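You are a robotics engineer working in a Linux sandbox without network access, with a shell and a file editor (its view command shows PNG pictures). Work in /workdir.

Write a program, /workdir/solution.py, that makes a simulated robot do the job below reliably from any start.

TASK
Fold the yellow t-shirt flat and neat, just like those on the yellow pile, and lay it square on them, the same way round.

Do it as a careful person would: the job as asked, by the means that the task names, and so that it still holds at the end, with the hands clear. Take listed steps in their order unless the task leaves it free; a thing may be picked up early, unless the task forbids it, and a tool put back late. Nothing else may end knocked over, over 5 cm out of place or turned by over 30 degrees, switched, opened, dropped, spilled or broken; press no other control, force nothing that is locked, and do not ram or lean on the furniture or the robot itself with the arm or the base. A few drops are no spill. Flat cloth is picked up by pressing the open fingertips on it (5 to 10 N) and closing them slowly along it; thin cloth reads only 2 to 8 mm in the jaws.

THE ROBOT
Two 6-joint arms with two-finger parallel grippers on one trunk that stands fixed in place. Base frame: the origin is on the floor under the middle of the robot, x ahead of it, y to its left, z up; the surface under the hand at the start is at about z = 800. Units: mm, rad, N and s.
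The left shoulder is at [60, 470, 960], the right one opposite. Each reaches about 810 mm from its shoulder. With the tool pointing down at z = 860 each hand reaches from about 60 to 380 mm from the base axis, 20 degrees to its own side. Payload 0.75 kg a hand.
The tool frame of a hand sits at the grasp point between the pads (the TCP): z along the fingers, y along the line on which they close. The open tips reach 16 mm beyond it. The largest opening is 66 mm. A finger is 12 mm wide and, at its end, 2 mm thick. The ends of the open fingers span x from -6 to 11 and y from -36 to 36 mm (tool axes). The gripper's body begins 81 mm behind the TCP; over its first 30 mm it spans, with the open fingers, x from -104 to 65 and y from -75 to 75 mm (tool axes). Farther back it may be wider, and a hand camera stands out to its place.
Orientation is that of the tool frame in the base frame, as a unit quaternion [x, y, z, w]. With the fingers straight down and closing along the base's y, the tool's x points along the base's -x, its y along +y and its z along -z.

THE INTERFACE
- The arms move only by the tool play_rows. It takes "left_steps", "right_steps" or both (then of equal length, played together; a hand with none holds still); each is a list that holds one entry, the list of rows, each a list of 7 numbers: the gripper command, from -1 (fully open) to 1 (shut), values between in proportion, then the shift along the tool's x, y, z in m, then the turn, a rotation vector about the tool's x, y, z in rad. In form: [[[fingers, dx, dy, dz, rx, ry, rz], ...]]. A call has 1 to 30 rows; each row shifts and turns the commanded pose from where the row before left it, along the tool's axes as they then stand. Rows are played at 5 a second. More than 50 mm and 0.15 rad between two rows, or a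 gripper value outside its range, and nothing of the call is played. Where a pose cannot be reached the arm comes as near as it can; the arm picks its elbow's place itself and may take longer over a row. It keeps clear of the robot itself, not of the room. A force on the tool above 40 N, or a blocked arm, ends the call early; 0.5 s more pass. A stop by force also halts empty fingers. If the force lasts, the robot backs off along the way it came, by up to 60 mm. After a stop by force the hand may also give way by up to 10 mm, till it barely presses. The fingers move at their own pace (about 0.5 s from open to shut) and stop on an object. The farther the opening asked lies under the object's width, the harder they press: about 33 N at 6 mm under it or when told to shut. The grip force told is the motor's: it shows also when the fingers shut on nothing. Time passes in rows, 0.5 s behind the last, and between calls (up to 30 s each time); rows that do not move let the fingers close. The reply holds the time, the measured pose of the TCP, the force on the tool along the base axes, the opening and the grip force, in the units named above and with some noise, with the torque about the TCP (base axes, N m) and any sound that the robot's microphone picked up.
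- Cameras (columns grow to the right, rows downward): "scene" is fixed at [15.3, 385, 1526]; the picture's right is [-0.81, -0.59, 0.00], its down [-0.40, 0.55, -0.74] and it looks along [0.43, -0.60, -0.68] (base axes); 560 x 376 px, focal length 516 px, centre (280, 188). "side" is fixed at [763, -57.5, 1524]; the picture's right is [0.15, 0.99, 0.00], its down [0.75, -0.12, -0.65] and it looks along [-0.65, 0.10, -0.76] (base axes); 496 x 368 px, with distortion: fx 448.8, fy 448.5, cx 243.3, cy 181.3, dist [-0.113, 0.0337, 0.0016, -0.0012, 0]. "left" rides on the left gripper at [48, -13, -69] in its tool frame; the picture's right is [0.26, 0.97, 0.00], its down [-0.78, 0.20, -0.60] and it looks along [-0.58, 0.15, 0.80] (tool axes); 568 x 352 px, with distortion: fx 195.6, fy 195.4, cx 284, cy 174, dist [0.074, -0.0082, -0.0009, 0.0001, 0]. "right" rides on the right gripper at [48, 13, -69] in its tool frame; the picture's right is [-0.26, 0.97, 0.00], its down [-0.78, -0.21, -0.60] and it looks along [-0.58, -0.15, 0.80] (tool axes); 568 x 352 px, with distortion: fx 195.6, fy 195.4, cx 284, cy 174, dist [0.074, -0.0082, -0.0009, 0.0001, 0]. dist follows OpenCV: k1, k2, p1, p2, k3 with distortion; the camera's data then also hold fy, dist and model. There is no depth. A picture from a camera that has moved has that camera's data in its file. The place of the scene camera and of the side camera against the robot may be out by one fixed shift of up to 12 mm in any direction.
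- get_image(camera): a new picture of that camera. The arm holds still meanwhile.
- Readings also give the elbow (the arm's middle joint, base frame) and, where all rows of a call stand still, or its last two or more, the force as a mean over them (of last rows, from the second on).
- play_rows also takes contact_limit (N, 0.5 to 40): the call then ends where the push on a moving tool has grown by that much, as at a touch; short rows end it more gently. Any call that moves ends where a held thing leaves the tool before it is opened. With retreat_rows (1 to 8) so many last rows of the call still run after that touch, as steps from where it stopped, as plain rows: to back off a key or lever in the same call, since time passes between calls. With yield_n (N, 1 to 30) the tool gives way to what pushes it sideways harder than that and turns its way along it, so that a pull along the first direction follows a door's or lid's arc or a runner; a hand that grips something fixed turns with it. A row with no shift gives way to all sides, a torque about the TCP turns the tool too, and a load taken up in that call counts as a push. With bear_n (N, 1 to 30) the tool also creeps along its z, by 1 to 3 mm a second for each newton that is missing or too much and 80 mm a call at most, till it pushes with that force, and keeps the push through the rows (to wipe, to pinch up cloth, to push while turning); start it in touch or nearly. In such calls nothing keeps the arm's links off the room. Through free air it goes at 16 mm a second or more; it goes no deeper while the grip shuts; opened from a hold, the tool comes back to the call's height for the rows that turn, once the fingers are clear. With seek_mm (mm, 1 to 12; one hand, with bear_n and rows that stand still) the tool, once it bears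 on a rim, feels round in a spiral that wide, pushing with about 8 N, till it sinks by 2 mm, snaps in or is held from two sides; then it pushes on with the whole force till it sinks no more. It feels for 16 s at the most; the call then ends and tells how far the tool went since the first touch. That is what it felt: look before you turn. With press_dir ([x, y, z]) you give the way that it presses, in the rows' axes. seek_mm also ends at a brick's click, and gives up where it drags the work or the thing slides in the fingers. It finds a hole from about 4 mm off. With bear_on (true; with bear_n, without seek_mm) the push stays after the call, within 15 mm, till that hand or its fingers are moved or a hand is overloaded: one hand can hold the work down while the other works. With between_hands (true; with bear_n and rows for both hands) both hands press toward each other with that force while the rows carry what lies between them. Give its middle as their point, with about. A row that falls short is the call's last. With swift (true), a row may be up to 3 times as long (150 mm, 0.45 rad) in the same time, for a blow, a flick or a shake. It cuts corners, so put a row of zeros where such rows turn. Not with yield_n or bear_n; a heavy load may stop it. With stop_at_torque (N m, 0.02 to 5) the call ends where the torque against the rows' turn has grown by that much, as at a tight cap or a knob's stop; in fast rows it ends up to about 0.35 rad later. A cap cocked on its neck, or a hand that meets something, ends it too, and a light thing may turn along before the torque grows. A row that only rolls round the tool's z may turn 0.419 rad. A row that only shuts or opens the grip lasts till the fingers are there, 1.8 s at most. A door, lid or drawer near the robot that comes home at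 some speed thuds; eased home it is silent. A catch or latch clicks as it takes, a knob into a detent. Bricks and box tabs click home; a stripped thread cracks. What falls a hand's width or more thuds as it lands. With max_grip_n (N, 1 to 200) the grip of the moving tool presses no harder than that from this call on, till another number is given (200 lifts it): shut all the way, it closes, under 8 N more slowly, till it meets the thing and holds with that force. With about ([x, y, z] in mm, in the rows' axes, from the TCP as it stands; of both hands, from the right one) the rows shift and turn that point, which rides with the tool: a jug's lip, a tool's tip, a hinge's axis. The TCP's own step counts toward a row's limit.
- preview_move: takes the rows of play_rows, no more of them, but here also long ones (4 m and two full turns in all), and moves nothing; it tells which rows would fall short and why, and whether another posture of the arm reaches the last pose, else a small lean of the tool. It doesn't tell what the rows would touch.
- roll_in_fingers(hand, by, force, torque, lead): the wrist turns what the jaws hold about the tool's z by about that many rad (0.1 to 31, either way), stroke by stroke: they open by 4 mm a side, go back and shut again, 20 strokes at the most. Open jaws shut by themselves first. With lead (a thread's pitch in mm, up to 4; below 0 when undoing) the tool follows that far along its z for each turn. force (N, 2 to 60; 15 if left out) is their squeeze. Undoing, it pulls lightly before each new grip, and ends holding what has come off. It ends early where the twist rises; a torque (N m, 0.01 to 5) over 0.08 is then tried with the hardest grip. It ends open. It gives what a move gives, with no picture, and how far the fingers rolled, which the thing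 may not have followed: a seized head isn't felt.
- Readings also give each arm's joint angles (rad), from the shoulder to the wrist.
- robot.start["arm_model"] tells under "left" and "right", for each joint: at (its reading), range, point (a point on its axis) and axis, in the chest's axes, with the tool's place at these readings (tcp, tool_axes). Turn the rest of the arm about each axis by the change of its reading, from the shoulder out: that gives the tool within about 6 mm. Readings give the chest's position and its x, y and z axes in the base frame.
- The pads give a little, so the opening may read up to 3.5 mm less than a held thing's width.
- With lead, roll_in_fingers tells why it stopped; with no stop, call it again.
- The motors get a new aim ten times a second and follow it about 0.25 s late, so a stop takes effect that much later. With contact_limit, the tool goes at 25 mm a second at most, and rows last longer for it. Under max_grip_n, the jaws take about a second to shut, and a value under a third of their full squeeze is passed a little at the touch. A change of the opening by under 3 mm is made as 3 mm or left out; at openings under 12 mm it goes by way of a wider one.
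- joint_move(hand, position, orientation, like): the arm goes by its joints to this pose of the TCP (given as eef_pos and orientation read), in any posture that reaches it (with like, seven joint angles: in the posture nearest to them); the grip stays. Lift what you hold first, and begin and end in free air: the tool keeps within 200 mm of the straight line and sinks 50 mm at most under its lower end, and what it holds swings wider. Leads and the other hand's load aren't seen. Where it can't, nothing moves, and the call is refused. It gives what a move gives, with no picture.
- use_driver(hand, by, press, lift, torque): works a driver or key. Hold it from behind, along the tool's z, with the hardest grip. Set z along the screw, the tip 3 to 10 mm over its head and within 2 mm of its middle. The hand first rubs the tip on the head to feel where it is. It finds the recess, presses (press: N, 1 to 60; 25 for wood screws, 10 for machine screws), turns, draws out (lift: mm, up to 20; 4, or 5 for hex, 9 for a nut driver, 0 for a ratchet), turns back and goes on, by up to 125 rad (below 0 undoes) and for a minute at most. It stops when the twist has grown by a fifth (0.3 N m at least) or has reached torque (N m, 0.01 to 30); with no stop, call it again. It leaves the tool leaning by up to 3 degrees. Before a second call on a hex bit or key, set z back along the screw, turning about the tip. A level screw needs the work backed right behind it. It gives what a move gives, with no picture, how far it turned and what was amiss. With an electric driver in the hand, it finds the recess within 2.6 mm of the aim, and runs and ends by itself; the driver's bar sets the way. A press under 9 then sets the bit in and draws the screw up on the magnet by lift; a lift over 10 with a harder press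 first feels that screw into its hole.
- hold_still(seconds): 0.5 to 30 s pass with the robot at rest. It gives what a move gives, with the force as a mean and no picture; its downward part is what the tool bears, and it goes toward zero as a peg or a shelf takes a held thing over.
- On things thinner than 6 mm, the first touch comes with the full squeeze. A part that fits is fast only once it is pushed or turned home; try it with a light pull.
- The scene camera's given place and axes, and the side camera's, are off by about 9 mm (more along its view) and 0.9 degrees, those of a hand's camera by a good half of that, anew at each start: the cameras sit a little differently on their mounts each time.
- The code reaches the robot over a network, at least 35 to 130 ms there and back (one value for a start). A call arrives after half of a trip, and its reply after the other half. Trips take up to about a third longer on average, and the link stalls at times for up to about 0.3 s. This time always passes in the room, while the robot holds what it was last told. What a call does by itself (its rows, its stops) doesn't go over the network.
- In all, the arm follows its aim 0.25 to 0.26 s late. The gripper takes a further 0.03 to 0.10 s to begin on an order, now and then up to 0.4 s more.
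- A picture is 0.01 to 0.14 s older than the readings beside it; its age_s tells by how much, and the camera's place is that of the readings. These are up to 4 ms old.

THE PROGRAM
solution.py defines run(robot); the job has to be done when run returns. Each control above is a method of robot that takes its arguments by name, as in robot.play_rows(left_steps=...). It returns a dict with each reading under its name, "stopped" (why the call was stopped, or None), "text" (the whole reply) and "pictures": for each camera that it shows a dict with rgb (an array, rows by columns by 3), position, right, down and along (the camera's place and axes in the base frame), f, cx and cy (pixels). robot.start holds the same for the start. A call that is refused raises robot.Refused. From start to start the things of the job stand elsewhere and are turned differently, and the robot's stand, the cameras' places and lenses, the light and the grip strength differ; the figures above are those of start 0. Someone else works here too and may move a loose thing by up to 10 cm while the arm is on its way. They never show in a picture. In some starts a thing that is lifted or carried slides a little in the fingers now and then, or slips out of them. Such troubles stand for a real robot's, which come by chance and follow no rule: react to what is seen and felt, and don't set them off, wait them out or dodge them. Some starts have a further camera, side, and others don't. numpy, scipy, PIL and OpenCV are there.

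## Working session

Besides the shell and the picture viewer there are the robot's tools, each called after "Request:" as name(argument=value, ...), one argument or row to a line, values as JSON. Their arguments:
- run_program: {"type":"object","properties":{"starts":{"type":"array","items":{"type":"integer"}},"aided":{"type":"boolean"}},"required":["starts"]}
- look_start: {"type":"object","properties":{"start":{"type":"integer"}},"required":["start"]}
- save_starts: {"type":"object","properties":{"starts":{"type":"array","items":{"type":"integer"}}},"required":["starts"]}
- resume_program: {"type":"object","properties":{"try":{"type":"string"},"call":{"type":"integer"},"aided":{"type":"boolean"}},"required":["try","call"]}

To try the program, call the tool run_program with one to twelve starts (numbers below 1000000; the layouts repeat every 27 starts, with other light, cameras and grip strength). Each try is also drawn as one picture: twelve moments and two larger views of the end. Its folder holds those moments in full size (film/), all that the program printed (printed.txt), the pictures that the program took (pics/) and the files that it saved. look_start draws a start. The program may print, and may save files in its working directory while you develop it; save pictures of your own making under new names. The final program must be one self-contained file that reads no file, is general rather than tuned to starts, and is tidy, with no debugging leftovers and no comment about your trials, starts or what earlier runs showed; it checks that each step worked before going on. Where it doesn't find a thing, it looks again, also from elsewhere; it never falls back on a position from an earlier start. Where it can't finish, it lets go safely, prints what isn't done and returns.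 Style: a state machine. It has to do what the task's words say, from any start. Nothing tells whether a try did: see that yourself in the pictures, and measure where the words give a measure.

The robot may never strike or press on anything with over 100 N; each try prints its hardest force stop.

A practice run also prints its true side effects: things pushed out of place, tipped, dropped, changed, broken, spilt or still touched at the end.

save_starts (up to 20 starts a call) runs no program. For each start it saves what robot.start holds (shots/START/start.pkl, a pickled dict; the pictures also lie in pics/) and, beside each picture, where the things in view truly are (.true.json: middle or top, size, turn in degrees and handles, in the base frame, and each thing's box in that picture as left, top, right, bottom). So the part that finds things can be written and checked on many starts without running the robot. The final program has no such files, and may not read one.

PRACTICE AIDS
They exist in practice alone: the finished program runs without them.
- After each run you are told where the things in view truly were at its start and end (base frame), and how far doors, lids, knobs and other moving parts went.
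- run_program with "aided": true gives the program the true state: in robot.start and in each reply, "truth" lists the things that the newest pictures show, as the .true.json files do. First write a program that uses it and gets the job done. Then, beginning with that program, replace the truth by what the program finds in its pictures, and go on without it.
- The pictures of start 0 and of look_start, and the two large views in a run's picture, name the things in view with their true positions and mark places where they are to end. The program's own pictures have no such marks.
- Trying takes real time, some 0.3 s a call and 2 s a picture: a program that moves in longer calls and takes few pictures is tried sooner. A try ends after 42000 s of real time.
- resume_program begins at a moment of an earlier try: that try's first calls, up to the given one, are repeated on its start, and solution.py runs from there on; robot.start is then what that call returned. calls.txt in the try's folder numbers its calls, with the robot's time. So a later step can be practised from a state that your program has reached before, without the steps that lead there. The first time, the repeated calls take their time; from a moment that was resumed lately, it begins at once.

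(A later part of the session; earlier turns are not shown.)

```bash
cd /workdir; sed -n 420,520p src/e_job.py; cat src/d_arms.py
```

```text
        arms.wait().play()
        check_hold(arms, HANDS)
        away = unit(left_of(pile.along) + 0.25 * pile.along)
        arms.to({'left': arms.goal['left']._replace(grip=24.0), 'right': arms.goal['right'].moved(pile.along * 12, grip=30.0)}).wait()
        arms.to({'left': arms.goal['left'].moved(away * 50, 8.0), 'right': arms.goal['right'].moved(pile.along * 22, 28.0)}, SLOW)
        arms.to({'left': arms.goal['left'].moved(away * 40, 70.0), 'right': arms.goal['right'].moved(rise=70.0).leaning((0, 0))}).play()
        return 'inspect'

    def inspect(self):
        """Checks that the shirt shows its print and that nothing of it sticks out over the pile's edges."""
        stack = self.find_pile(self.board.centre, PILE_TOP + 10)
        over = self.pile.beyond(stack.outline).max()
        spot, ink = stack.print_near(self.pile.point(-30.0), 70)
        LOG('   inspect', round(over), self.pile.local(spot), round(ink, 3), self.pile, stack.box(self.pile.along))
        self.stacked = over < 28 and ink > 0.025
        return 'put_back' if self.stacked else 'clear_pile'

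    def put_back(self):
        """Slides the board to where it stood."""
        self.slide_board(self.home.centre, heading(self.home.along))
        self.fetched = False
        if not self.stacked:
            return 'assess'
        print('The shirt lies folded on the pile.')
        return 'done'

    # ------------------------------------------------------------ when something went wrong

    def beside_pile(self):
        """Whether the shirt lies on the bench, clear of the board."""
        patches = self.shirt_patches(self.arms.views(mirrored(self.edge - 10, 135, 1165, 0, 3)))
        return bool(patches) and patches[0].area > 25000 and self.board.beyond(patches[0].outline).min() > 5

    def clear_pile(self):
        """Takes the shirt off the pile and the board, so that it can be folded anew."""
        stack = self.find_pile(self.board.centre, PILE_TOP)
        if self.beside_pile():
            return 'put_back'
        beyond = self.board.beyond(stack.outline)
        end = stack.outline[np.argmax(beyond)]
        way = unit(end - stack.around(end, 70).mean(0))
        grasp = Grasp(end - way * 32, way)
        if beyond.max() < 80 or end[0] < self.edge or not pinch_options('right', grasp):
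            grasp = Grasp(stack.centre, LEFT, span=OPEN, meet=OPEN / 2, floor=PILE_TOP + 8)
        self.arms.to({'left': placed('left', self.edge + 20, 440, 1100)}, FAST)
        pinch(self.arms, {'right': grasp})
        self.arms.shift(['right'], rise=120.0).play()
        self.set_down()
        return 'put_back'

    def set_down(self):
        """Lays what the hands hold in the work area, opens them and raises them."""
        arms = self.arms
        raised = [hand for hand in HANDS if arms.goal[hand].grip == SHUT and arms.opening(hand) >= HELD
                  and arms.actual(hand).z > TABLE + 70]
        carrier = raised[-1] if raised else None
        empty = [hand for hand in HANDS if hand != carrier]
        arms.to({hand: arms.goal[hand].moved(rise=6.0, grip=max(arms.goal[hand].grip, 45.0)) for hand in empty}).wait(2)
        arms.to({hand: arms.goal[hand].moved(rise=max(1010 - arms.goal[hand].z, 0.0)) for hand in empty})
        arms.to({hand: placed(hand, 330, SIDE[hand] * 420, 1130) for hand in empty}, FAST).play()
        if carrier:
            pose, y = arms.goal[carrier], 90.0 if self.fetched else 0.0
            x = 0.7 * self.edge + 245
            yaw = comfortable(carrier, (x, y), pose.yaw)
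            arms.to({carrier: pose.at(pose.place, max(pose.z, 1250.0))}, FAST)
            arms.to({carrier: placed(carrier, x, y, 1320, yaw, 70, SHUT)}).wait(2)
            arms.to({carrier: placed(carrier, x, y - 20, TABLE + 110, yaw, 30, SHUT)})
            let_go(arms, {carrier: -outward(carrier, (x, y))}).play()

    def recover(self):
        """Frees the hands and goes on from what is to be seen."""
        self.set_down()
        self.tucked = False
        if self.shirt is None:
            return 'calibrate'
        if not self.fetched:
            return 'assess'
        self.find_pile(self.board.centre)
        if self.stacked:
            return 'put_back'
        return 'check_pack' if self.beside_pile() else 'clear_pile'

    def give_up(self):
        """Lets go, puts the board back if it can, and tells what is left undone."""
        try:
            self.set_down()
            if self.fetched:
                self.find_pile(self.board.centre)
                self.slide_board(self.home.centre, heading(self.home.along))
                self.fetched = False
        except Trouble as trouble:
            print(f'give_up: {trouble}')
        if not self.stacked:
            print('Not done: the shirt does not lie folded on the pile.')
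        if self.fetched:
            print('Not done: the board with the pile is not back in its place.')
        return 'done'


def run(robot):
    Job(robot).run()


# ---------------------------------------------------------------- moving

OPEN, SHUT = 66.0, 0.0
FINGERTIP = 16.0
FAST, STEADY, SLOW = 480.0, 240.0, 130.0
HAND_BALLS = np.array([(0, 50, -96, 33), (0, -50, -96, 33), (-85, 0, -110, 32), (48, 0, -69, 25),
                       (0, 0, -150, 40), (0, 0, -200, 45), (0, 0, -30, 30)], float)
CLEARANCE = 36.0


class Trouble(Exception):
    """A step did not work."""


class Pose(NamedTuple):
    """Where the fingertips truly are, how the tool is turned and leans, and the opening."""
    x: float
    y: float
    z: float
    yaw: float = 0.0
    lean_x: float = 0.0
    lean_y: float = 0.0
    grip: float = OPEN

    @classmethod
    def of(cls, tcp, axes, grip):
        lean = unit(axes[:2, 2]) * np.degrees(np.arccos(np.clip(-axes[2, 2], -1, 1)))
        upright = turn([-lean[1], lean[0], 0.0]) @ axes
        return cls(*(tcp + FINGERTIP * axes[:, 2]), heading(-upright[:, 0]), *lean, grip)

    @property
    def place(self):
        return np.array([self.x, self.y])

    @property
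    def lean(self):
        return np.array([self.lean_x, self.lean_y])

    @property
    def frame(self):
        axes = tool_axes(self.yaw, np.linalg.norm(self.lean), heading(self.lean))
        return np.array(self[:3]) - FINGERTIP * axes[:, 2], axes

    def at(self, place, z, **changes):
        return self._replace(x=place[0], y=place[1], z=z, **changes)

    def moved(self, shift=(0.0, 0.0), rise=0.0, **changes):
        return self.at(self.place + shift, self.z + rise, **changes)

    def leaning(self, lean):
        return self._replace(lean_x=lean[0], lean_y=lean[1])


def outward(hand, place):
    return unit(np.asarray(place)[:2] - SHOULDER[hand][:2])


def reaches(hand, pose):
    return joint_margin(hand, *pose.frame) > 0.08


def comfortable(hand, place, yaw):
    """The nearest yaw that the wrist allows at a place."""
    waist = heading(outward(hand, place))
    return waist + np.clip(wrap(yaw - waist), -140, 140)


def within_reach(hand, pose):
    """The pose, leaning away from the shoulder as far as it has to."""
    for extra in np.arange(0.0, 112.0, 2.0):
        trial = pose.leaning(pose.lean + outward(hand, pose.place) * extra)
        if reaches(hand, trial):
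            return trial
    raise Trouble(f'the {hand} hand cannot reach {np.round(pose[:3])}')


def bulk(hand, pose):
    """Balls (x, y, z, radius) that fill a hand and its forearm."""
    place, axes = pose.frame
    elbow, wrist = joint_lines(hand, place, axes)[1][2:4]
    middles = np.vstack([place + HAND_BALLS[:, :3] @ axes.T, np.linspace(wrist, elbow, 6)[1:5]])
    return np.column_stack([middles, np.append(HAND_BALLS[:, 3], [32.0] * 4)])


def gap_between(first, second):
    first, second = first[..., :, None, :], second[..., None, :, :]
    return (np.linalg.norm((first - second)[..., :3], axis=-1) - (first + second)[..., 3]).min((-1, -2))


def feasible(poses, moving):
    """The poses, with the moving hands leaning so that they reach them and keep clear of each other."""
    poses = {hand: within_reach(hand, poses[hand]) if hand in moving else poses[hand] for hand in HANDS}
    balls = {hand: bulk(hand, poses[hand]) for hand in HANDS}
    gap = gap_between(*balls.values())
    while gap < CLEARANCE:
        best = (gap + 0.5,)
        for hand in moving:
            inward = heading(poses[OTHER[hand]].place - poses[hand].place)
            for angle in (-50, 0, 50):
                pose = poses[hand].leaning(poses[hand].lean + 4 * direction(inward + angle))
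                trial = bulk(hand, pose)
                if reaches(hand, pose) and (trial[:4, 2] - trial[:4, 3]).min() > TABLE + 5:
                    best = max(best, (gap_between(trial, balls[OTHER[hand]]), hand, pose, trial), key=lambda option: option[0])
        if len(best) == 1:
            break
        gap, hand, poses[hand], balls[hand] = best
    return poses


def between(start, end, share):
    moving = [hand for hand in HANDS if start[hand] != end[hand]]
    return feasible({**start, **{hand: Pose(*(np.array(start[hand]) * (1 - share) + np.array(end[hand]) * share))
                                 for hand in moving}}, moving)


def placed(hand, x, y, z, yaw=0.0, lean=0.0, grip=OPEN):
    return Pose(x, y, z, yaw, *(outward(hand, (x, y)) * lean), grip)


def mirrored(x, y, z, yaw=0.0, lean=0.0, grip=OPEN):
    """Poses for both hands; y and yaw are the left one's."""
    return {hand: placed(hand, x, SIDE[hand] * y, z, SIDE[hand] * yaw, lean, grip) for hand in HANDS}


class Arms:
    """Queues straight moves between poses and plays them as rows."""

    def __init__(self, robot):
        self.robot, self.reading = robot, dict(robot.start)
        self.calibration = Calibration()
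        self.queue = []
        self.sense = {hand: np.zeros(6) for hand in HANDS}
        self.start_from_reading({hand: self.opening(hand) for hand in HANDS})

    def measured(self, hand):
        return (np.array(self.reading[hand + '_eef_pos'], float),
                Rotation.from_quat(self.reading[hand + '_orientation']).as_matrix())

    def actual(self, hand):
        return Pose.of(*self.calibration.true_pose(hand, *self.measured(hand)), self.opening(hand))

    def opening(self, hand):
        return float(self.reading[hand + '_opening'])

    def force(self, hand):
        return np.array(self.reading[hand + '_wrist_force'], float)

    def start_from_reading(self, grips):
        self.aim = {hand: self.measured(hand) for hand in HANDS}
        self.joints = dict.fromkeys(HANDS)
        self.goal = {}
        for hand in HANDS:
            pose = self.actual(hand)
            waist = heading(outward(hand, pose.place))
            self.goal[hand] = pose._replace(yaw=waist + wrap(pose.yaw - waist), grip=grips[hand])
        self.reached = self.goal

    def forget_queue(self):
        self.queue, self.goal = [], self.reached

    def to(self, poses, speed=STEADY, rows=1):
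        start = self.goal
        end = feasible({**start, **poses}, poses)
        for hand in poses:
            change = np.subtract(end[hand], start[hand])
            length = max(np.linalg.norm(change[:3]), 5.8 * np.linalg.norm(change[3:6]))
            rows = max(rows, int(np.ceil(5 * length / speed - 1e-6)))
        self.queue += [between(start, end, share) for share in np.arange(1, rows + 1) / rows]
        self.goal = end
        return self

    def shift(self, hands, shift=(0.0, 0.0), rise=0.0, speed=STEADY, rows=1, **changes):
        return self.to({hand: self.goal[hand].moved(shift, rise, **changes) for hand in hands}, speed, rows)

    def wait(self, rows=1):
        return self.to({}, rows=rows)

    def play(self, pressing=False):
        """Plays the queue; after a stop without a push on the hands it goes on at half the speed."""
        queue, self.queue = self.queue, []
        stops = 0
        while queue:
            rows, queue = queue[:28], queue[28:]
            stop = self.play_rows(rows, pressing)
            if not stop:
                continue
            stops += 1
            self.aim = {hand: self.measured(hand) for hand in HANDS}
            if stops > 2 or max(np.linalg.norm(self.force(hand)) for hand in HANDS) > 26 or 'force' in stop:
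                self.start_from_reading({hand: SHUT if self.opening(hand) < 20 else self.opening(hand) for hand in HANDS})
                raise Trouble(stop)
            here = {hand: np.array(self.actual(hand)) for hand in HANDS}
            gaps = [sum(np.linalg.norm((row[hand] - here[hand])[[0, 1, 2, 6]]) for hand in HANDS) for row in rows]
            rest = rows[int(np.argmin(gaps)):]
            queue = [rest[0]] + [row for pair in zip(rest, rest[1:]) for row in (between(*pair, 0.5), pair[1])] + queue

    def command(self, hand, pose, pressing):
        """What to tell the motors: each joint leads by its friction, and the shoulder by its sag too."""
        frame = self.calibration.motor_pose(hand, *pose.frame)
        joints = joint_angles(hand, *frame)
        if pressing:
            self.sense[hand][1:3] = np.minimum(self.sense[hand][1:3] + 1, 1)
        elif joints is not None and self.joints[hand] is not None:
            self.sense[hand] = np.clip(self.sense[hand] + np.degrees(joints - self.joints[hand]) / 0.3, -1, 1)
        self.joints[hand] = joints
        lines = joint_lines(hand, *frame)
        load = np.linalg.norm((lines[1][3] - lines[1][0])[:2]) / (UPPER_ARM + FOREARM)
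        lead = self.sense[hand] * (0.1, 1.35 * load, 0.35, 0.0, 0.2, 0.0) - (0.0, 2.0 * load - 0.7, 0.0, 0.0, 0.3, 0.0)
        place, rotation = displaced(lines, lead, frame[0])
        return place, rotation @ frame[1]

    def play_rows(self, queue, pressing):
        steps, aim = {hand: [] for hand in HANDS}, dict(self.aim)
        for row in queue:
            for hand in HANDS:
                place, axes = aim[hand]
                new_place, new_axes = self.command(hand, row[hand], pressing)
                shift = axes.T @ (new_place - place) / 1000
                rotation = Rotation.from_matrix(axes.T @ new_axes).as_rotvec()
                shift *= min(1.0, 0.148 / (np.linalg.norm(shift) + 1e-9))
                rotation *= min(1.0, 0.44 / (np.linalg.norm(rotation) + 1e-9))
                steps[hand].append([float(np.clip(1 - 2 * row[hand].grip / OPEN, -1, 1)), *shift.tolist(), *rotation.tolist()])
                aim[hand] = place + axes @ shift * 1000, axes @ Rotation.from_rotvec(rotation).as_matrix()
        rows = np.array(steps['left'] + steps['right'])
        swift = np.linalg.norm(rows[:, 1:4], axis=1).max() > 0.0497 or np.linalg.norm(rows[:, 4:], axis=1).max() > 0.149
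        try:
            reply = self.robot.play_rows(left_steps=[steps['left']], right_steps=[steps['right']], swift=bool(swift))
        except self.robot.Refused as refusal:
            raise Trouble(f'a move was refused: {refusal}')
        self.reading.update(reply)
        self.aim, self.reached = aim, queue[-1]
        if reply['stopped']:
            return reply['stopped']
        if max(np.linalg.norm(self.measured(hand)[0] - aim[hand][0]) for hand in HANDS) > 55:
            return 'a move fell short'
        for hand in HANDS:
            self.trim(hand)
        return None

    def trim(self, hand):
        """Takes up an offset of the command that shows while the hand is free in the air."""
        (place, axes), wanted = self.measured(hand), self.calibration.motor_pose(hand, *self.reached[hand].frame)
        shift, rotation = place - wanted[0], axes @ wanted[1].T
        free = self.reached[hand].z > TABLE + 100 and np.linalg.norm(self.force(hand)) < 13
        if free and (np.linalg.norm(shift) > 22 or Rotation.from_matrix(rotation).magnitude() > 0.15):
            self.aim[hand] = self.aim[hand][0] + shift, rotation @ self.aim[hand][1]

    def view(self, hand):
        reply = self.robot.get_image(camera=hand)
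        self.reading.update(reply)
        return self.calibration.correct(View(hand, reply['pictures'][hand], *self.measured(hand)))

    def views(self, poses):
        self.to(poses, FAST).wait().play()
        return [self.view(hand) for hand in poses]


# ---------------------------------------------------------------- handling cloth

PRESS = 8.0
HELD = 1.5


class Grasp(NamedTuple):
    """Where one fingertip comes down on the cloth, and in which direction and how far off the other one does.

    A thick rim curls up as the inner fingertip presses; with a tilt, the outer one is low enough to get under it.
    """
    spot: np.ndarray
    way: np.ndarray
    yaw_near: float = 0.0
    span: float = 50.0
    askew: tuple = (-40, 40)
    tilt: float = 0.0
    meet: float = 15.0
    floor: float = TABLE


def straddling(pose, way):
    """The pose shifted so that the inner fingertip is at its place and the outer one at its height."""
    edge, jaw, _ = pose.frame[1].T
    corner = edge * (2.5 - 8.5 * np.clip(edge[2] / 0.15, -1, 1))
    half = jaw * np.sign(jaw[:2] @ way) * pose.grip / 2
    return pose.moved(half[:2] - corner[:2], -corner[2] - half[2])


def pinch_options(hand, grasp):
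    """Open and shut poses on the bench, each with a cost that grows as it leans or is askew to the rim."""
    options = []
    for askew in range(grasp.askew[0], grasp.askew[1] + 1, 10):
        way = direction(heading(grasp.way) + askew)
        across = left_of(way) * (1.0 if left_of(way) @ outward(hand, grasp.spot) > 0 else -1.0)
        yaw = grasp.yaw_near + wrap(heading(way) - 90 - grasp.yaw_near, 180)
        twist = yaw - heading(outward(hand, grasp.spot))
        yaw -= 180 * np.sign(twist) * (abs(twist) > 150)
        for lean in range(0, 43, 6):
            wide = straddling(Pose(*grasp.spot, grasp.floor, yaw, *(across * lean - way * grasp.tilt), grasp.span), way)
            shut = straddling(Pose(*(grasp.spot + way * grasp.meet), grasp.floor, yaw,
                                   *(across * lean - way * 2 * grasp.tilt), SHUT), way)
            if all(reaches(hand, pose) for pose in (wide.moved(rise=-PRESS), wide.moved(rise=25.0), shut)):
                options.append((lean + 1.2 * abs(askew), wide, shut))
    return options


def pinch_poses(arms, grasps):
    """The cheapest open and shut poses in which the hands keep clear of each other."""
    options = [pinch_options(hand, grasps[hand]) if hand in grasps else [(0, arms.goal[hand], None)] for hand in HANDS]
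    if not all(options):
        raise Trouble('the cloth is out of reach')
    left, right = (np.array([bulk(hand, wide) for _, wide, _ in own]) for hand, own in zip(HANDS, options))
    cost = np.add.outer(*([option[0] for option in own] for own in options))
    cost = cost + 10 * np.maximum(CLEARANCE + 4 - gap_between(left[:, None], right[None]), 0)
    best = np.unravel_index(np.argmin(cost), cost.shape)
    return {hand: own[index][1:] for hand, own, index in zip(HANDS, options, best) if hand in grasps}


def pinch(arms, grasps, hover=45.0):
    """Presses the open fingertips down across the rims and closes them slowly, sweeping inward.

    A hand that stays empty tries again a little deeper. Returns the spots that the hands hold.
    """
    spots = {}
    for attempt in range(3):
        plans = pinch_poses(arms, grasps)
        if attempt:
            arms.shift(grasps, rise=40.0, grip=30.0)
        else:
            arms.to({hand: wide.moved(rise=hover + 40) for hand, (wide, _) in plans.items()}, FAST)
        arms.to({hand: wide.moved(rise=hover) for hand, (wide, _) in plans.items()}).play()
        wide, shut = ({hand: plan[i].moved(-outward(hand, plan[i].place) * 0.4 * PRESS, -PRESS) for hand, plan in plans.items()}
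                      for i in (0, 1))
        arms.to(wide, SLOW).wait().to(shut, rows=5 + 3 * any(grasp.tilt for grasp in grasps.values())).wait().play(pressing=True)
        spots.update({hand: grasp.spot for hand, grasp in grasps.items()})
        grasps = {hand: grasp._replace(spot=grasp.spot - grasp.way * 7, span=min(grasp.span + 10, OPEN))
                  for hand, grasp in grasps.items() if arms.opening(hand) < HELD}
        if not grasps:
            return spots
    raise Trouble('the fingers catch no cloth')


def check_hold(arms, hands):
    for hand in hands:
        if arms.opening(hand) < HELD:
            raise Trouble(f'the {hand} hand holds no cloth')


def let_go(arms, away, opening=45.0):
    """Opens the hands and draws them up and off the cloth, each in its direction."""
    arms.shift(away, rise=1.0, grip=opening).wait()
    arms.to({hand: arms.goal[hand].moved(way * 25, 35) for hand, way in away.items()}, SLOW + 60)
    arms.shift(away, rise=60.0, speed=FAST, grip=OPEN)
    return arms


def release_flap(arms, way, opening=30.0):
    """Opens a little and draws the hands up and along the flap, so that its end falls flat."""
    arms.shift(HANDS, way * 0.4 * opening, grip=opening).wait()
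    arms.shift(HANDS, way * 18, 28.0, SLOW)
    arms.shift(HANDS, rise=60.0, speed=FAST)
    return arms


def folded_over(pose, way):
    """The yaw that a hand needs once the rim that it holds is folded over along a direction."""
    return pose.yaw - 2 * wrap(pose.yaw + 90 - heading(way), 180)
```

```bash
cd /workdir; cat src/c_sight.py; cat src/a_geom.py
```

```text
# ---------------------------------------------------------------- seeing cloth

class Sight:
    """What some views show together on a level plane: yellow cloth, the ink of its print and bare ground."""

    def __init__(self, views, grid, height=TABLE + 4):
        self.grid = grid
        total, share, inked = np.zeros((3, *grid.shape), np.float32)
        self.bare = np.zeros(grid.shape, bool)
        for view in views:
            yellow, ink, weight = self.classify(view, grid, height)
            total += weight
            share += weight * yellow
            inked += weight * ink
            self.bare |= (yellow < 0.15) & (weight > 0.1 * weight.max())
        self.seen = total > 0
        self.yellow = self.seen & (share > 0.5 * total) & ~self.bare
        self.ink = inked / (total + 1e-12)

    @staticmethod
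    def classify(view, grid, height):
        """How yellow (0 to 1) each cell looks, how much darker than a fold's warm shade, and how sharply the view sees it."""
        tone = np.log(cv2.GaussianBlur(view.rgb, (0, 0), 0.6) + 8)
        redness, warmth = tone[..., 0] - tone[..., 1], tone[..., 1] - tone[..., 2]
        light = cv2.GaussianBlur(view.rgb.max(-1), (0, 0), 1.0)
        dark = light < 0.45 * np.percentile(light, 85)
        fingers = morph(morph(dark, cv2.MORPH_OPEN, 3), cv2.MORPH_DILATE, 4)
        flat, seen = view.flatten(np.dstack([warmth - 1.5 * redness, tone @ (-1.0, 0.4, 0.27), fingers]), grid, height)
        seen &= flat[..., 2] < 0.01
        drop = view.position[2] - height
        distance = np.hypot(np.linalg.norm(grid.places - view.position[:2], axis=-1), drop)
        seen &= distance < 2.3 * drop
        if seen.sum() < 500:
            return np.zeros((3, *grid.shape), np.float32)
        index = flat[..., 0]
        wood = np.percentile(index[seen], 20)
        wood = np.median(index[seen & (index < wood + 0.12)])
        coloured = seen & (index > wood + 0.18)
        if coloured.sum() < 200:
            return np.zeros(grid.shape), np.zeros(grid.shape), seen * (drop / distance ** 2) ** 2
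        cloth = np.percentile(index[coloured], 30)
        yellow = np.clip((index - wood) / (cloth - wood), 0, 1)
        return yellow, flat[..., 1] - np.median(flat[..., 1][coloured]), seen * (drop / distance ** 2) ** 2

    def patches(self, least=4000.0, outside=None):
        """The patches of cloth larger than an area, the largest first; a rectangle may be left out."""
        mask = self.yellow if outside is None else self.yellow & (outside.beyond(self.grid.places) > 0)
        mask = morph(morph(mask, cv2.MORPH_CLOSE, 2), cv2.MORPH_OPEN, 2)
        outlines, _ = cv2.findContours(mask.astype(np.uint8), cv2.RETR_EXTERNAL, cv2.CHAIN_APPROX_NONE)
        found = [Patch(self, self.grid.place(o[:, 0])) for o in outlines if cv2.contourArea(o) * self.grid.step ** 2 > least]
        return sorted(found, key=lambda patch: -patch.area)


class Box(NamedTuple):
    centre: np.ndarray
    along: np.ndarray
    length: float
    width: float

    def point(self, along=0.0, across=0.0):
        return self.centre + self.along * along + left_of(self.along) * across

    def local(self, places):
        return (places - self.centre) @ np.array([self.along, left_of(self.along)]).T

    def beyond(self, places):
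        """How far places lie outside the rectangle."""
        return (np.abs(self.local(places)) - (self.length / 2, self.width / 2)).max(-1)


class Patch:
    """The outline of a piece of cloth."""

    def __init__(self, sight, outline):
        self.sight, self.grid, self.outline = sight, sight.grid, outline
        self.mask = self.grid.fill(outline)
        self.points = self.grid.places[self.mask]
        self.area = len(self.points) * self.grid.step ** 2
        self.centre = self.points.mean(0)
        rim = morph(self.mask, cv2.MORPH_DILATE, 2) & ~self.mask
        self.hidden = max(float((~sight.seen[part]).mean()) for part in (rim, self.mask))

    def tip(self, way, near=None, within=np.inf):
        """The point of the outline that lies farthest along a direction."""
        ring = resampled(self.outline, 2.0)
        if near is not None:
            gap = np.linalg.norm(ring - near, axis=1)
            ring = ring[gap <= max(within, gap.min())]
        reach = ring @ way
        close = (reach > reach.max() - 3) & (np.linalg.norm(ring - ring[np.argmax(reach)], axis=1) < 20)
        return ring[close].mean(0)

    def profile(self, way, place, offsets):
        """How far the cloth reaches from a place along a direction, on lines so far to the left of it."""
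        ahead, aside = np.array([way, left_of(way)]) @ (self.outline - place).T
        return np.array([ahead[np.abs(aside - offset) < 2.5].max(initial=0.0) for offset in offsets])

    def end(self, way, place):
        """Where the cloth ends along a direction, on the line through a place."""
        return place + way * self.profile(way, place, (-4.0, 0.0, 4.0)).max()

    def print_near(self, place, within):
        """The darkest spot of ink near a place, and how much it stands out from the cloth round it."""
        inner = (morph(self.mask, cv2.MORPH_ERODE, 4) & self.sight.seen).astype(np.float32)
        ink = np.clip(self.sight.ink, -0.1, 0.2) * inner
        spot, wide = (cv2.GaussianBlur(ink, (0, 0), s / self.grid.step) / (cv2.GaussianBlur(inner, (0, 0), s / self.grid.step) + 0.1)
                      for s in (11.0, 40.0))
        near = np.linalg.norm(self.grid.places - place, axis=-1) < within
        _, strength, _, pixel = cv2.minMaxLoc((spot - wide) * near)
        return self.grid.place(pixel), strength

    def around(self, place, radius):
        return self.points[np.linalg.norm(self.points - place, axis=1) < radius]

    def box(self, way):
        """The smallest rectangle round the patch, its first axis being the one nearest to a direction."""
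        angle = cv2.minAreaRect(self.outline.astype(np.float32))[2]
        along = direction(heading(way) + wrap(angle - heading(way), 90))
        axes = np.array([along, left_of(along)])
        low, high = (self.outline @ axes.T).min(0), (self.outline @ axes.T).max(0)
        return Box((low + high) / 2 @ axes, along, *(high - low))

    def flaps(self):
        """(end, outward direction, score) of the parts that stick out; those between two notches come first."""
        ring = resampled(self.outline, 3.0)
        hull = cv2.convexHull(ring.astype(np.float32))
        depth = np.array([cv2.pointPolygonTest(hull, point, True) for point in ring.tolist()])
        around = np.arange(1, 34)
        found = []
        for i in np.flatnonzero(depth < 2.0):
            before, after = (i - around) % len(ring), (i + around) % len(ring)
            notches = np.array([before[np.argmax(depth[before] + around * 0.05)], after[np.argmax(depth[after] + around * 0.05)]])
            root, chord = ring[notches].mean(0), np.diff(ring[notches], axis=0)[0]
            way = unit([chord[1], -chord[0]])
            way *= np.sign(way @ (ring[i] - root) + 1e-9)
            part = ring[np.concatenate([before, after])]
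            middle = part[np.argmin(np.abs((part - root) @ unit(chord)) + 1e3 * ((part - root) @ way < 0))]
            length = (middle - root) @ way
            found.append((middle, way, 3 * depth[notches].min() + 40 * length / (np.linalg.norm(chord) + 20)))
        flaps = []
        for flap in sorted(found, key=lambda flap: -flap[2]):
            if all(np.linalg.norm(flap[0] - other[0]) > 60 for other in flaps):
                flaps.append(flap)
        return flaps


def resampled(outline, step):
    """A closed outline, smoothed a little, with evenly spaced points."""
    ring = sum(np.roll(outline, shift, 0) for shift in range(-2, 3)) / 5
    ring = np.vstack([ring, ring[:1]])
    run = np.concatenate([[0.0], np.cumsum(np.linalg.norm(np.diff(ring, axis=0), axis=1))])
    return np.column_stack([np.interp(np.arange(0, run[-1], step), run, column) for column in ring.T])


# One side of a flat t-shirt: along the seam from the hem, and outward from the seam.
BODY_WIDTH, BODY_LENGTH = 348.0, 482.0
PRINT = np.array([315.0, -BODY_WIDTH / 2])
ARMPIT, CUFF_LOW, CUFF_TOP, SHOULDER_END = np.array([(288.0, 0.0), (287.0, 36.0), (374.0, 86.0), (432.0, 0.0)])
SIDE_LINE = np.vstack([np.linspace((60.0, 0.0), ARMPIT, 14), np.linspace(ARMPIT, CUFF_LOW, 5),
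                       np.linspace(CUFF_LOW, CUFF_TOP, 9), np.linspace(CUFF_TOP, SHOULDER_END, 9)])
HEM_LINE = np.vstack([np.linspace((180.0, 0.0), (0.0, 0.0), 10), np.linspace((0.0, 0.0), (0.0, -BODY_WIDTH), 17),
                      np.linspace((0.0, -BODY_WIDTH), (180.0, -BODY_WIDTH), 10)])
# The collar's end of the outline: from the middle of the neck sideways, and outward.
COLLAR_LINE = np.array([(0.0, 0.0), (37.0, 6.0), (56.0, 17.0), (74.0, 2.0), (90.0, -4.0)])


class Side(NamedTuple):
    """A side seam with its sleeve, as found in an outline."""
    origin: np.ndarray
    along: np.ndarray
    out: np.ndarray
    misfit: float

    def place(self, local):
        return self.origin + np.asarray(local) @ np.array([self.along, self.out])

    def local(self, place):
        return (place - self.origin) @ np.array([self.along, self.out]).T

    def opposite(self):
        return self._replace(origin=self.place((0.0, -BODY_WIDTH)), out=-self.out)


def find_sides(patch, line, anchor):
    """Where a line of the shirt's pattern lies on the outline, the best fit first.

    The anchor is a distance from the hem at which the line has 180 mm of straight seam behind it.
    """
    ring = resampled(patch.outline, 3.0)
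    tree = cKDTree(ring)
    turning = np.sign(cv2.contourArea(ring.astype(np.float32), True))
    guesses = []
    for i in range(0, len(ring), 2):
        for way in (1, -1):
            along = unit(ring[i] - ring[(i - 60 * way) % len(ring)])
            side = Side(ring[i] - along * anchor, along, -left_of(along) * way * turning, 0.0)
            guesses.append(side._replace(misfit=np.minimum(tree.query(side.place(line))[0], 30).mean()))
    fitted = []
    for side in sorted(guesses, key=lambda side: side.misfit)[:16]:
        for _ in range(12):
            points = side.place(line)
            gap, nearest = tree.query(points)
            weight = 1 / (1 + (gap / 8) ** 2)
            mine, theirs = (np.average(p, 0, weight) for p in (points, ring[nearest]))
            m = ((points - mine) * weight[:, None]).T @ (ring[nearest] - theirs)
            spin = turn(UP * heading([m[0, 0] + m[1, 1], m[0, 1] - m[1, 0]]))[:2, :2]
            side = Side(theirs + spin @ (side.origin - mine), spin @ side.along, spin @ side.out, np.sqrt((gap ** 2).mean()))
        fitted.append(side)
    sides = []
    for side in sorted(fitted, key=lambda side: side.misfit):
        if all(np.linalg.norm(side.place(CUFF_TOP) - other.place(CUFF_TOP)) > 60 for other in sides):
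            sides.append(side)
    return sides


def find_neck(patch, way, place):
    """The middle of the collar where the cloth ends beyond a place, and how far the outline is from a collar's."""
    sideways = np.arange(-84.0, 85.0, 3.0)
    collar = np.interp(np.abs(sideways), *COLLAR_LINE.T)
    fits = []
    for shift in np.arange(-45.0, 46.0, 3.0):
        rest = patch.profile(way, place, sideways + shift) - collar
        slope, level = np.polyfit(sideways, rest, 1)
        fits.append((np.std(rest - np.clip(slope, -0.15, 0.15) * sideways), shift, level))
    misfit, shift, level = min(fits)
    return place + way * level + left_of(way) * shift, misfit


# ---------------------------------------------------------------- seeing the bench and the pile's board

BOARD_LENGTH, BOARD_WIDTH, BOARD_TOP = 310.0, 270.0, TABLE + 9


def find_board(views, grid):
    """The rectangle that has the board's grey-blue inside its rim and wood outside, and the share of the rim that shows so."""
    total, votes = np.zeros((2, *grid.shape), np.float32)
    for view in views:
        yellow, _, weight = Sight.classify(view, grid, BOARD_TOP)
        weight = weight * (yellow < 0.3)
        tone = np.log(cv2.GaussianBlur(view.rgb, (0, 0), 0.8) + 8)
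        blue = view.flatten(tone[..., 2] - tone[..., 0], grid, BOARD_TOP)[0]
        if (weight > 0).sum() > 500:
            total += weight
            votes += weight * np.clip((blue - np.median(blue[weight > 0])) / 0.2 - 1, -1, 1)
    votes /= total + 1e-12
    stencil = Grid(-220, 222, -220, 222, grid.step)
    middle = stencil.places.mean((0, 1))
    best = (-np.inf,)
    for angle in np.arange(-45.0, 45.0, 1.5):
        along = direction(angle)
        depth = np.minimum(BOARD_LENGTH / 2 - np.abs((stencil.places - middle) @ along),
                           BOARD_WIDTH / 2 - np.abs((stencil.places - middle) @ left_of(along)))
        rim = (np.clip(depth / 2, -1, 1) * (np.abs(depth) < 12)).astype(np.float32)
        _, score, _, pixel = cv2.minMaxLoc(cv2.filter2D(votes, -1, rim / np.abs(rim).sum(), borderType=cv2.BORDER_CONSTANT))
        best = max(best, (score, angle, pixel))
    return Box(grid.place(best[2]), direction(best[1]), BOARD_LENGTH, BOARD_WIDTH), best[0]


def find_edge(views):
    """The x of the bench's near edge: coming from the middle, the first place where the wood ends."""
    grid = Grid(150, 640, -260, 260, 2.0)
    wood = []
    for view in views:
        light, seen = view.flatten(view.rgb.sum(-1), grid)
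        yellow, _, weight = Sight.classify(view, grid, TABLE)
        usable = seen & (yellow < 0.3)
        middle = usable & (weight > 0) & (grid.places[..., 0] > 420)
        if middle.sum() > 500:
            wood.append(np.where(usable, light / np.median(light[middle]), np.nan))
    level = np.ma.median(np.ma.masked_invalid(np.hstack(wood)), axis=1).filled(0)
    drop = np.maximum(level[:-4] - level[4:], 0) / (level[:-4] + 0.1) * (level[:-4] > 0.7)
    row = int(np.argmax(drop > 0.6 * drop.max()))
    row += int(np.argmax(drop[row:row + 6])) + 2
    return float(grid.places[row, 0, 0])
"""Fold the yellow t-shirt and lay it on the yellow pile.

Lengths are in mm, angles in degrees unless a name says otherwise; all places are in the base frame.
"""
from typing import NamedTuple

import cv2
import numpy as np
from scipy.spatial import cKDTree
from scipy.spatial.transform import Rotation

TABLE = 800.0
HANDS = ('left', 'right')
OTHER = {'left': 'right', 'right': 'left'}
SIDE = {'left': 1.0, 'right': -1.0}
SHOULDER = {'left': np.array([60.0, 470.0, 960.0]), 'right': np.array([60.0, -470.0, 960.0])}
UPPER_ARM, FOREARM, HAND, CRANK = 305.9, 300.0, 200.0, 0.196
JOINT_LOW = np.array([-3.0, -1.81, 0.35, -3.0, -1.8, -3.0])
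JOINT_HIGH = np.array([3.0, 1.2, 3.05, 3.0, 2.17, 3.0])
UP = np.array([0.0, 0.0, 1.0])
AHEAD, LEFT = np.array([1.0, 0.0]), np.array([0.0, 1.0])


# ---------------------------------------------------------------- geometry

def unit(v):
    return np.asarray(v, float) / max(np.linalg.norm(v), 1e-9)


def heading(v):
    return float(np.degrees(np.arctan2(v[1], v[0])))


def direction(angle):
    return np.array([np.cos(np.radians(angle)), np.sin(np.radians(angle))])


def left_of(v):
    return np.array([-v[1], v[0]])


def wrap(angle, period=360.0):
    return (angle + period / 2) % period - period / 2


def turn(vector):
    return Rotation.from_rotvec(np.radians(vector)).as_matrix()


def tool_axes(yaw, lean=0.0, toward=0.0):
    """Fingers down and closing along y, turned by yaw, then leaning their tips toward a heading."""
    x, y = direction(toward)
    return turn([y * lean, -x * lean, 0.0]) @ turn(UP * yaw) @ np.diag([-1.0, 1.0, -1.0])


def joint_angles(hand, place, axes):
    """Waist, shoulder, elbow, roll, pitch and turn (rad) for a tool pose; None if it is too far."""
    wrist = place - HAND * axes[:, 2] - SHOULDER[hand]
    waist, out = np.arctan2(wrist[1], wrist[0]), np.hypot(wrist[0], wrist[1])
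    cosine = (wrist @ wrist - UPPER_ARM ** 2 - FOREARM ** 2) / (2 * UPPER_ARM * FOREARM)
    if abs(cosine) > 1:
        return None
    elbow = np.arccos(cosine)
    shoulder = np.arctan2(out, wrist[2]) - np.arctan2(FOREARM * np.sin(elbow), UPPER_ARM + FOREARM * cosine)
    m = Rotation.from_euler('ZY', [waist, shoulder + elbow]).as_matrix().T @ axes
    roll, pitch, spin = np.arctan2(m[1, 2], m[0, 2]), np.arccos(np.clip(m[2, 2], -1, 1)), np.arctan2(m[2, 1], -m[2, 0])
    if abs(roll) > np.pi / 2 + 0.6:
        roll, pitch, spin = roll - np.sign(roll) * np.pi, -pitch, spin - np.sign(spin) * np.pi
    return np.array([waist, shoulder - CRANK, elbow + CRANK, roll, pitch, spin])


def joint_margin(hand, place, axes):
    q = joint_angles(hand, place, axes)
    return -1.0 if q is None else float(np.minimum(q - JOINT_LOW, JOINT_HIGH - q).min())


def joint_lines(hand, place, axes):
    """The direction of each joint's axis and a point on it."""
    q = joint_angles(hand, place, axes)
    if q is None:
        return np.zeros((6, 3)), np.zeros((6, 3))
    out = np.array([np.cos(q[0]), np.sin(q[0]), 0.0])
    across, base = np.cross(UP, out), SHOULDER[hand]
    elbow = base + UPPER_ARM * (out * np.sin(q[1] + CRANK) + UP * np.cos(q[1] + CRANK))
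    fore = out * np.sin(q[1] + q[2]) + UP * np.cos(q[1] + q[2])
    wrist = elbow + FOREARM * fore
    pitch = Rotation.from_rotvec(fore * q[3]).apply(across)
    return np.array([UP, across, across, fore, pitch, axes[:, 2]]), np.array([base, base, elbow, wrist, wrist, wrist])


def displaced(lines, offsets, place):
    """Where joint offsets (degrees) carry a point of the hand, and how they turn the hand."""
    rotation = np.eye(3)
    for step, point in zip(turn(lines[0] * offsets[:, None])[::-1], lines[1][::-1]):
        place, rotation = point + step @ (place - point), step @ rotation
    return place, rotation


class Grid:
    """A raster on a level plane: rows run from far to near, columns from left to right."""

    def __init__(self, near, far, right, left, step):
        self.origin, self.step = np.array([far, left], float), step
        self.shape = (int((far - near) / step), int((left - right) / step))
        self.places = self.place(np.stack(np.indices(self.shape)[::-1], -1))

    def place(self, pixel):
        return self.origin - np.asarray(pixel, float)[..., ::-1] * self.step

    def pixel(self, place):
        return ((self.origin - np.asarray(place, float)[..., :2]) / self.step)[..., ::-1]

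    def read(self, image, place):
        u, v = np.moveaxis(np.rint(self.pixel(place)).astype(int), -1, 0)
        return image[np.clip(v, 0, self.shape[0] - 1), np.clip(u, 0, self.shape[1] - 1)]

    def fill(self, polygon):
        image = np.zeros(self.shape, np.uint8)
        return cv2.fillPoly(image, [np.rint(self.pixel(polygon) * 8).astype(np.int32)], 1, shift=3) > 0


def disc(radius):
    return cv2.getStructuringElement(cv2.MORPH_ELLIPSE, (2 * int(radius) + 1,) * 2)


def morph(mask, operation, radius):
    return cv2.morphologyEx(mask.astype(np.uint8), operation, disc(radius)) > 0
```

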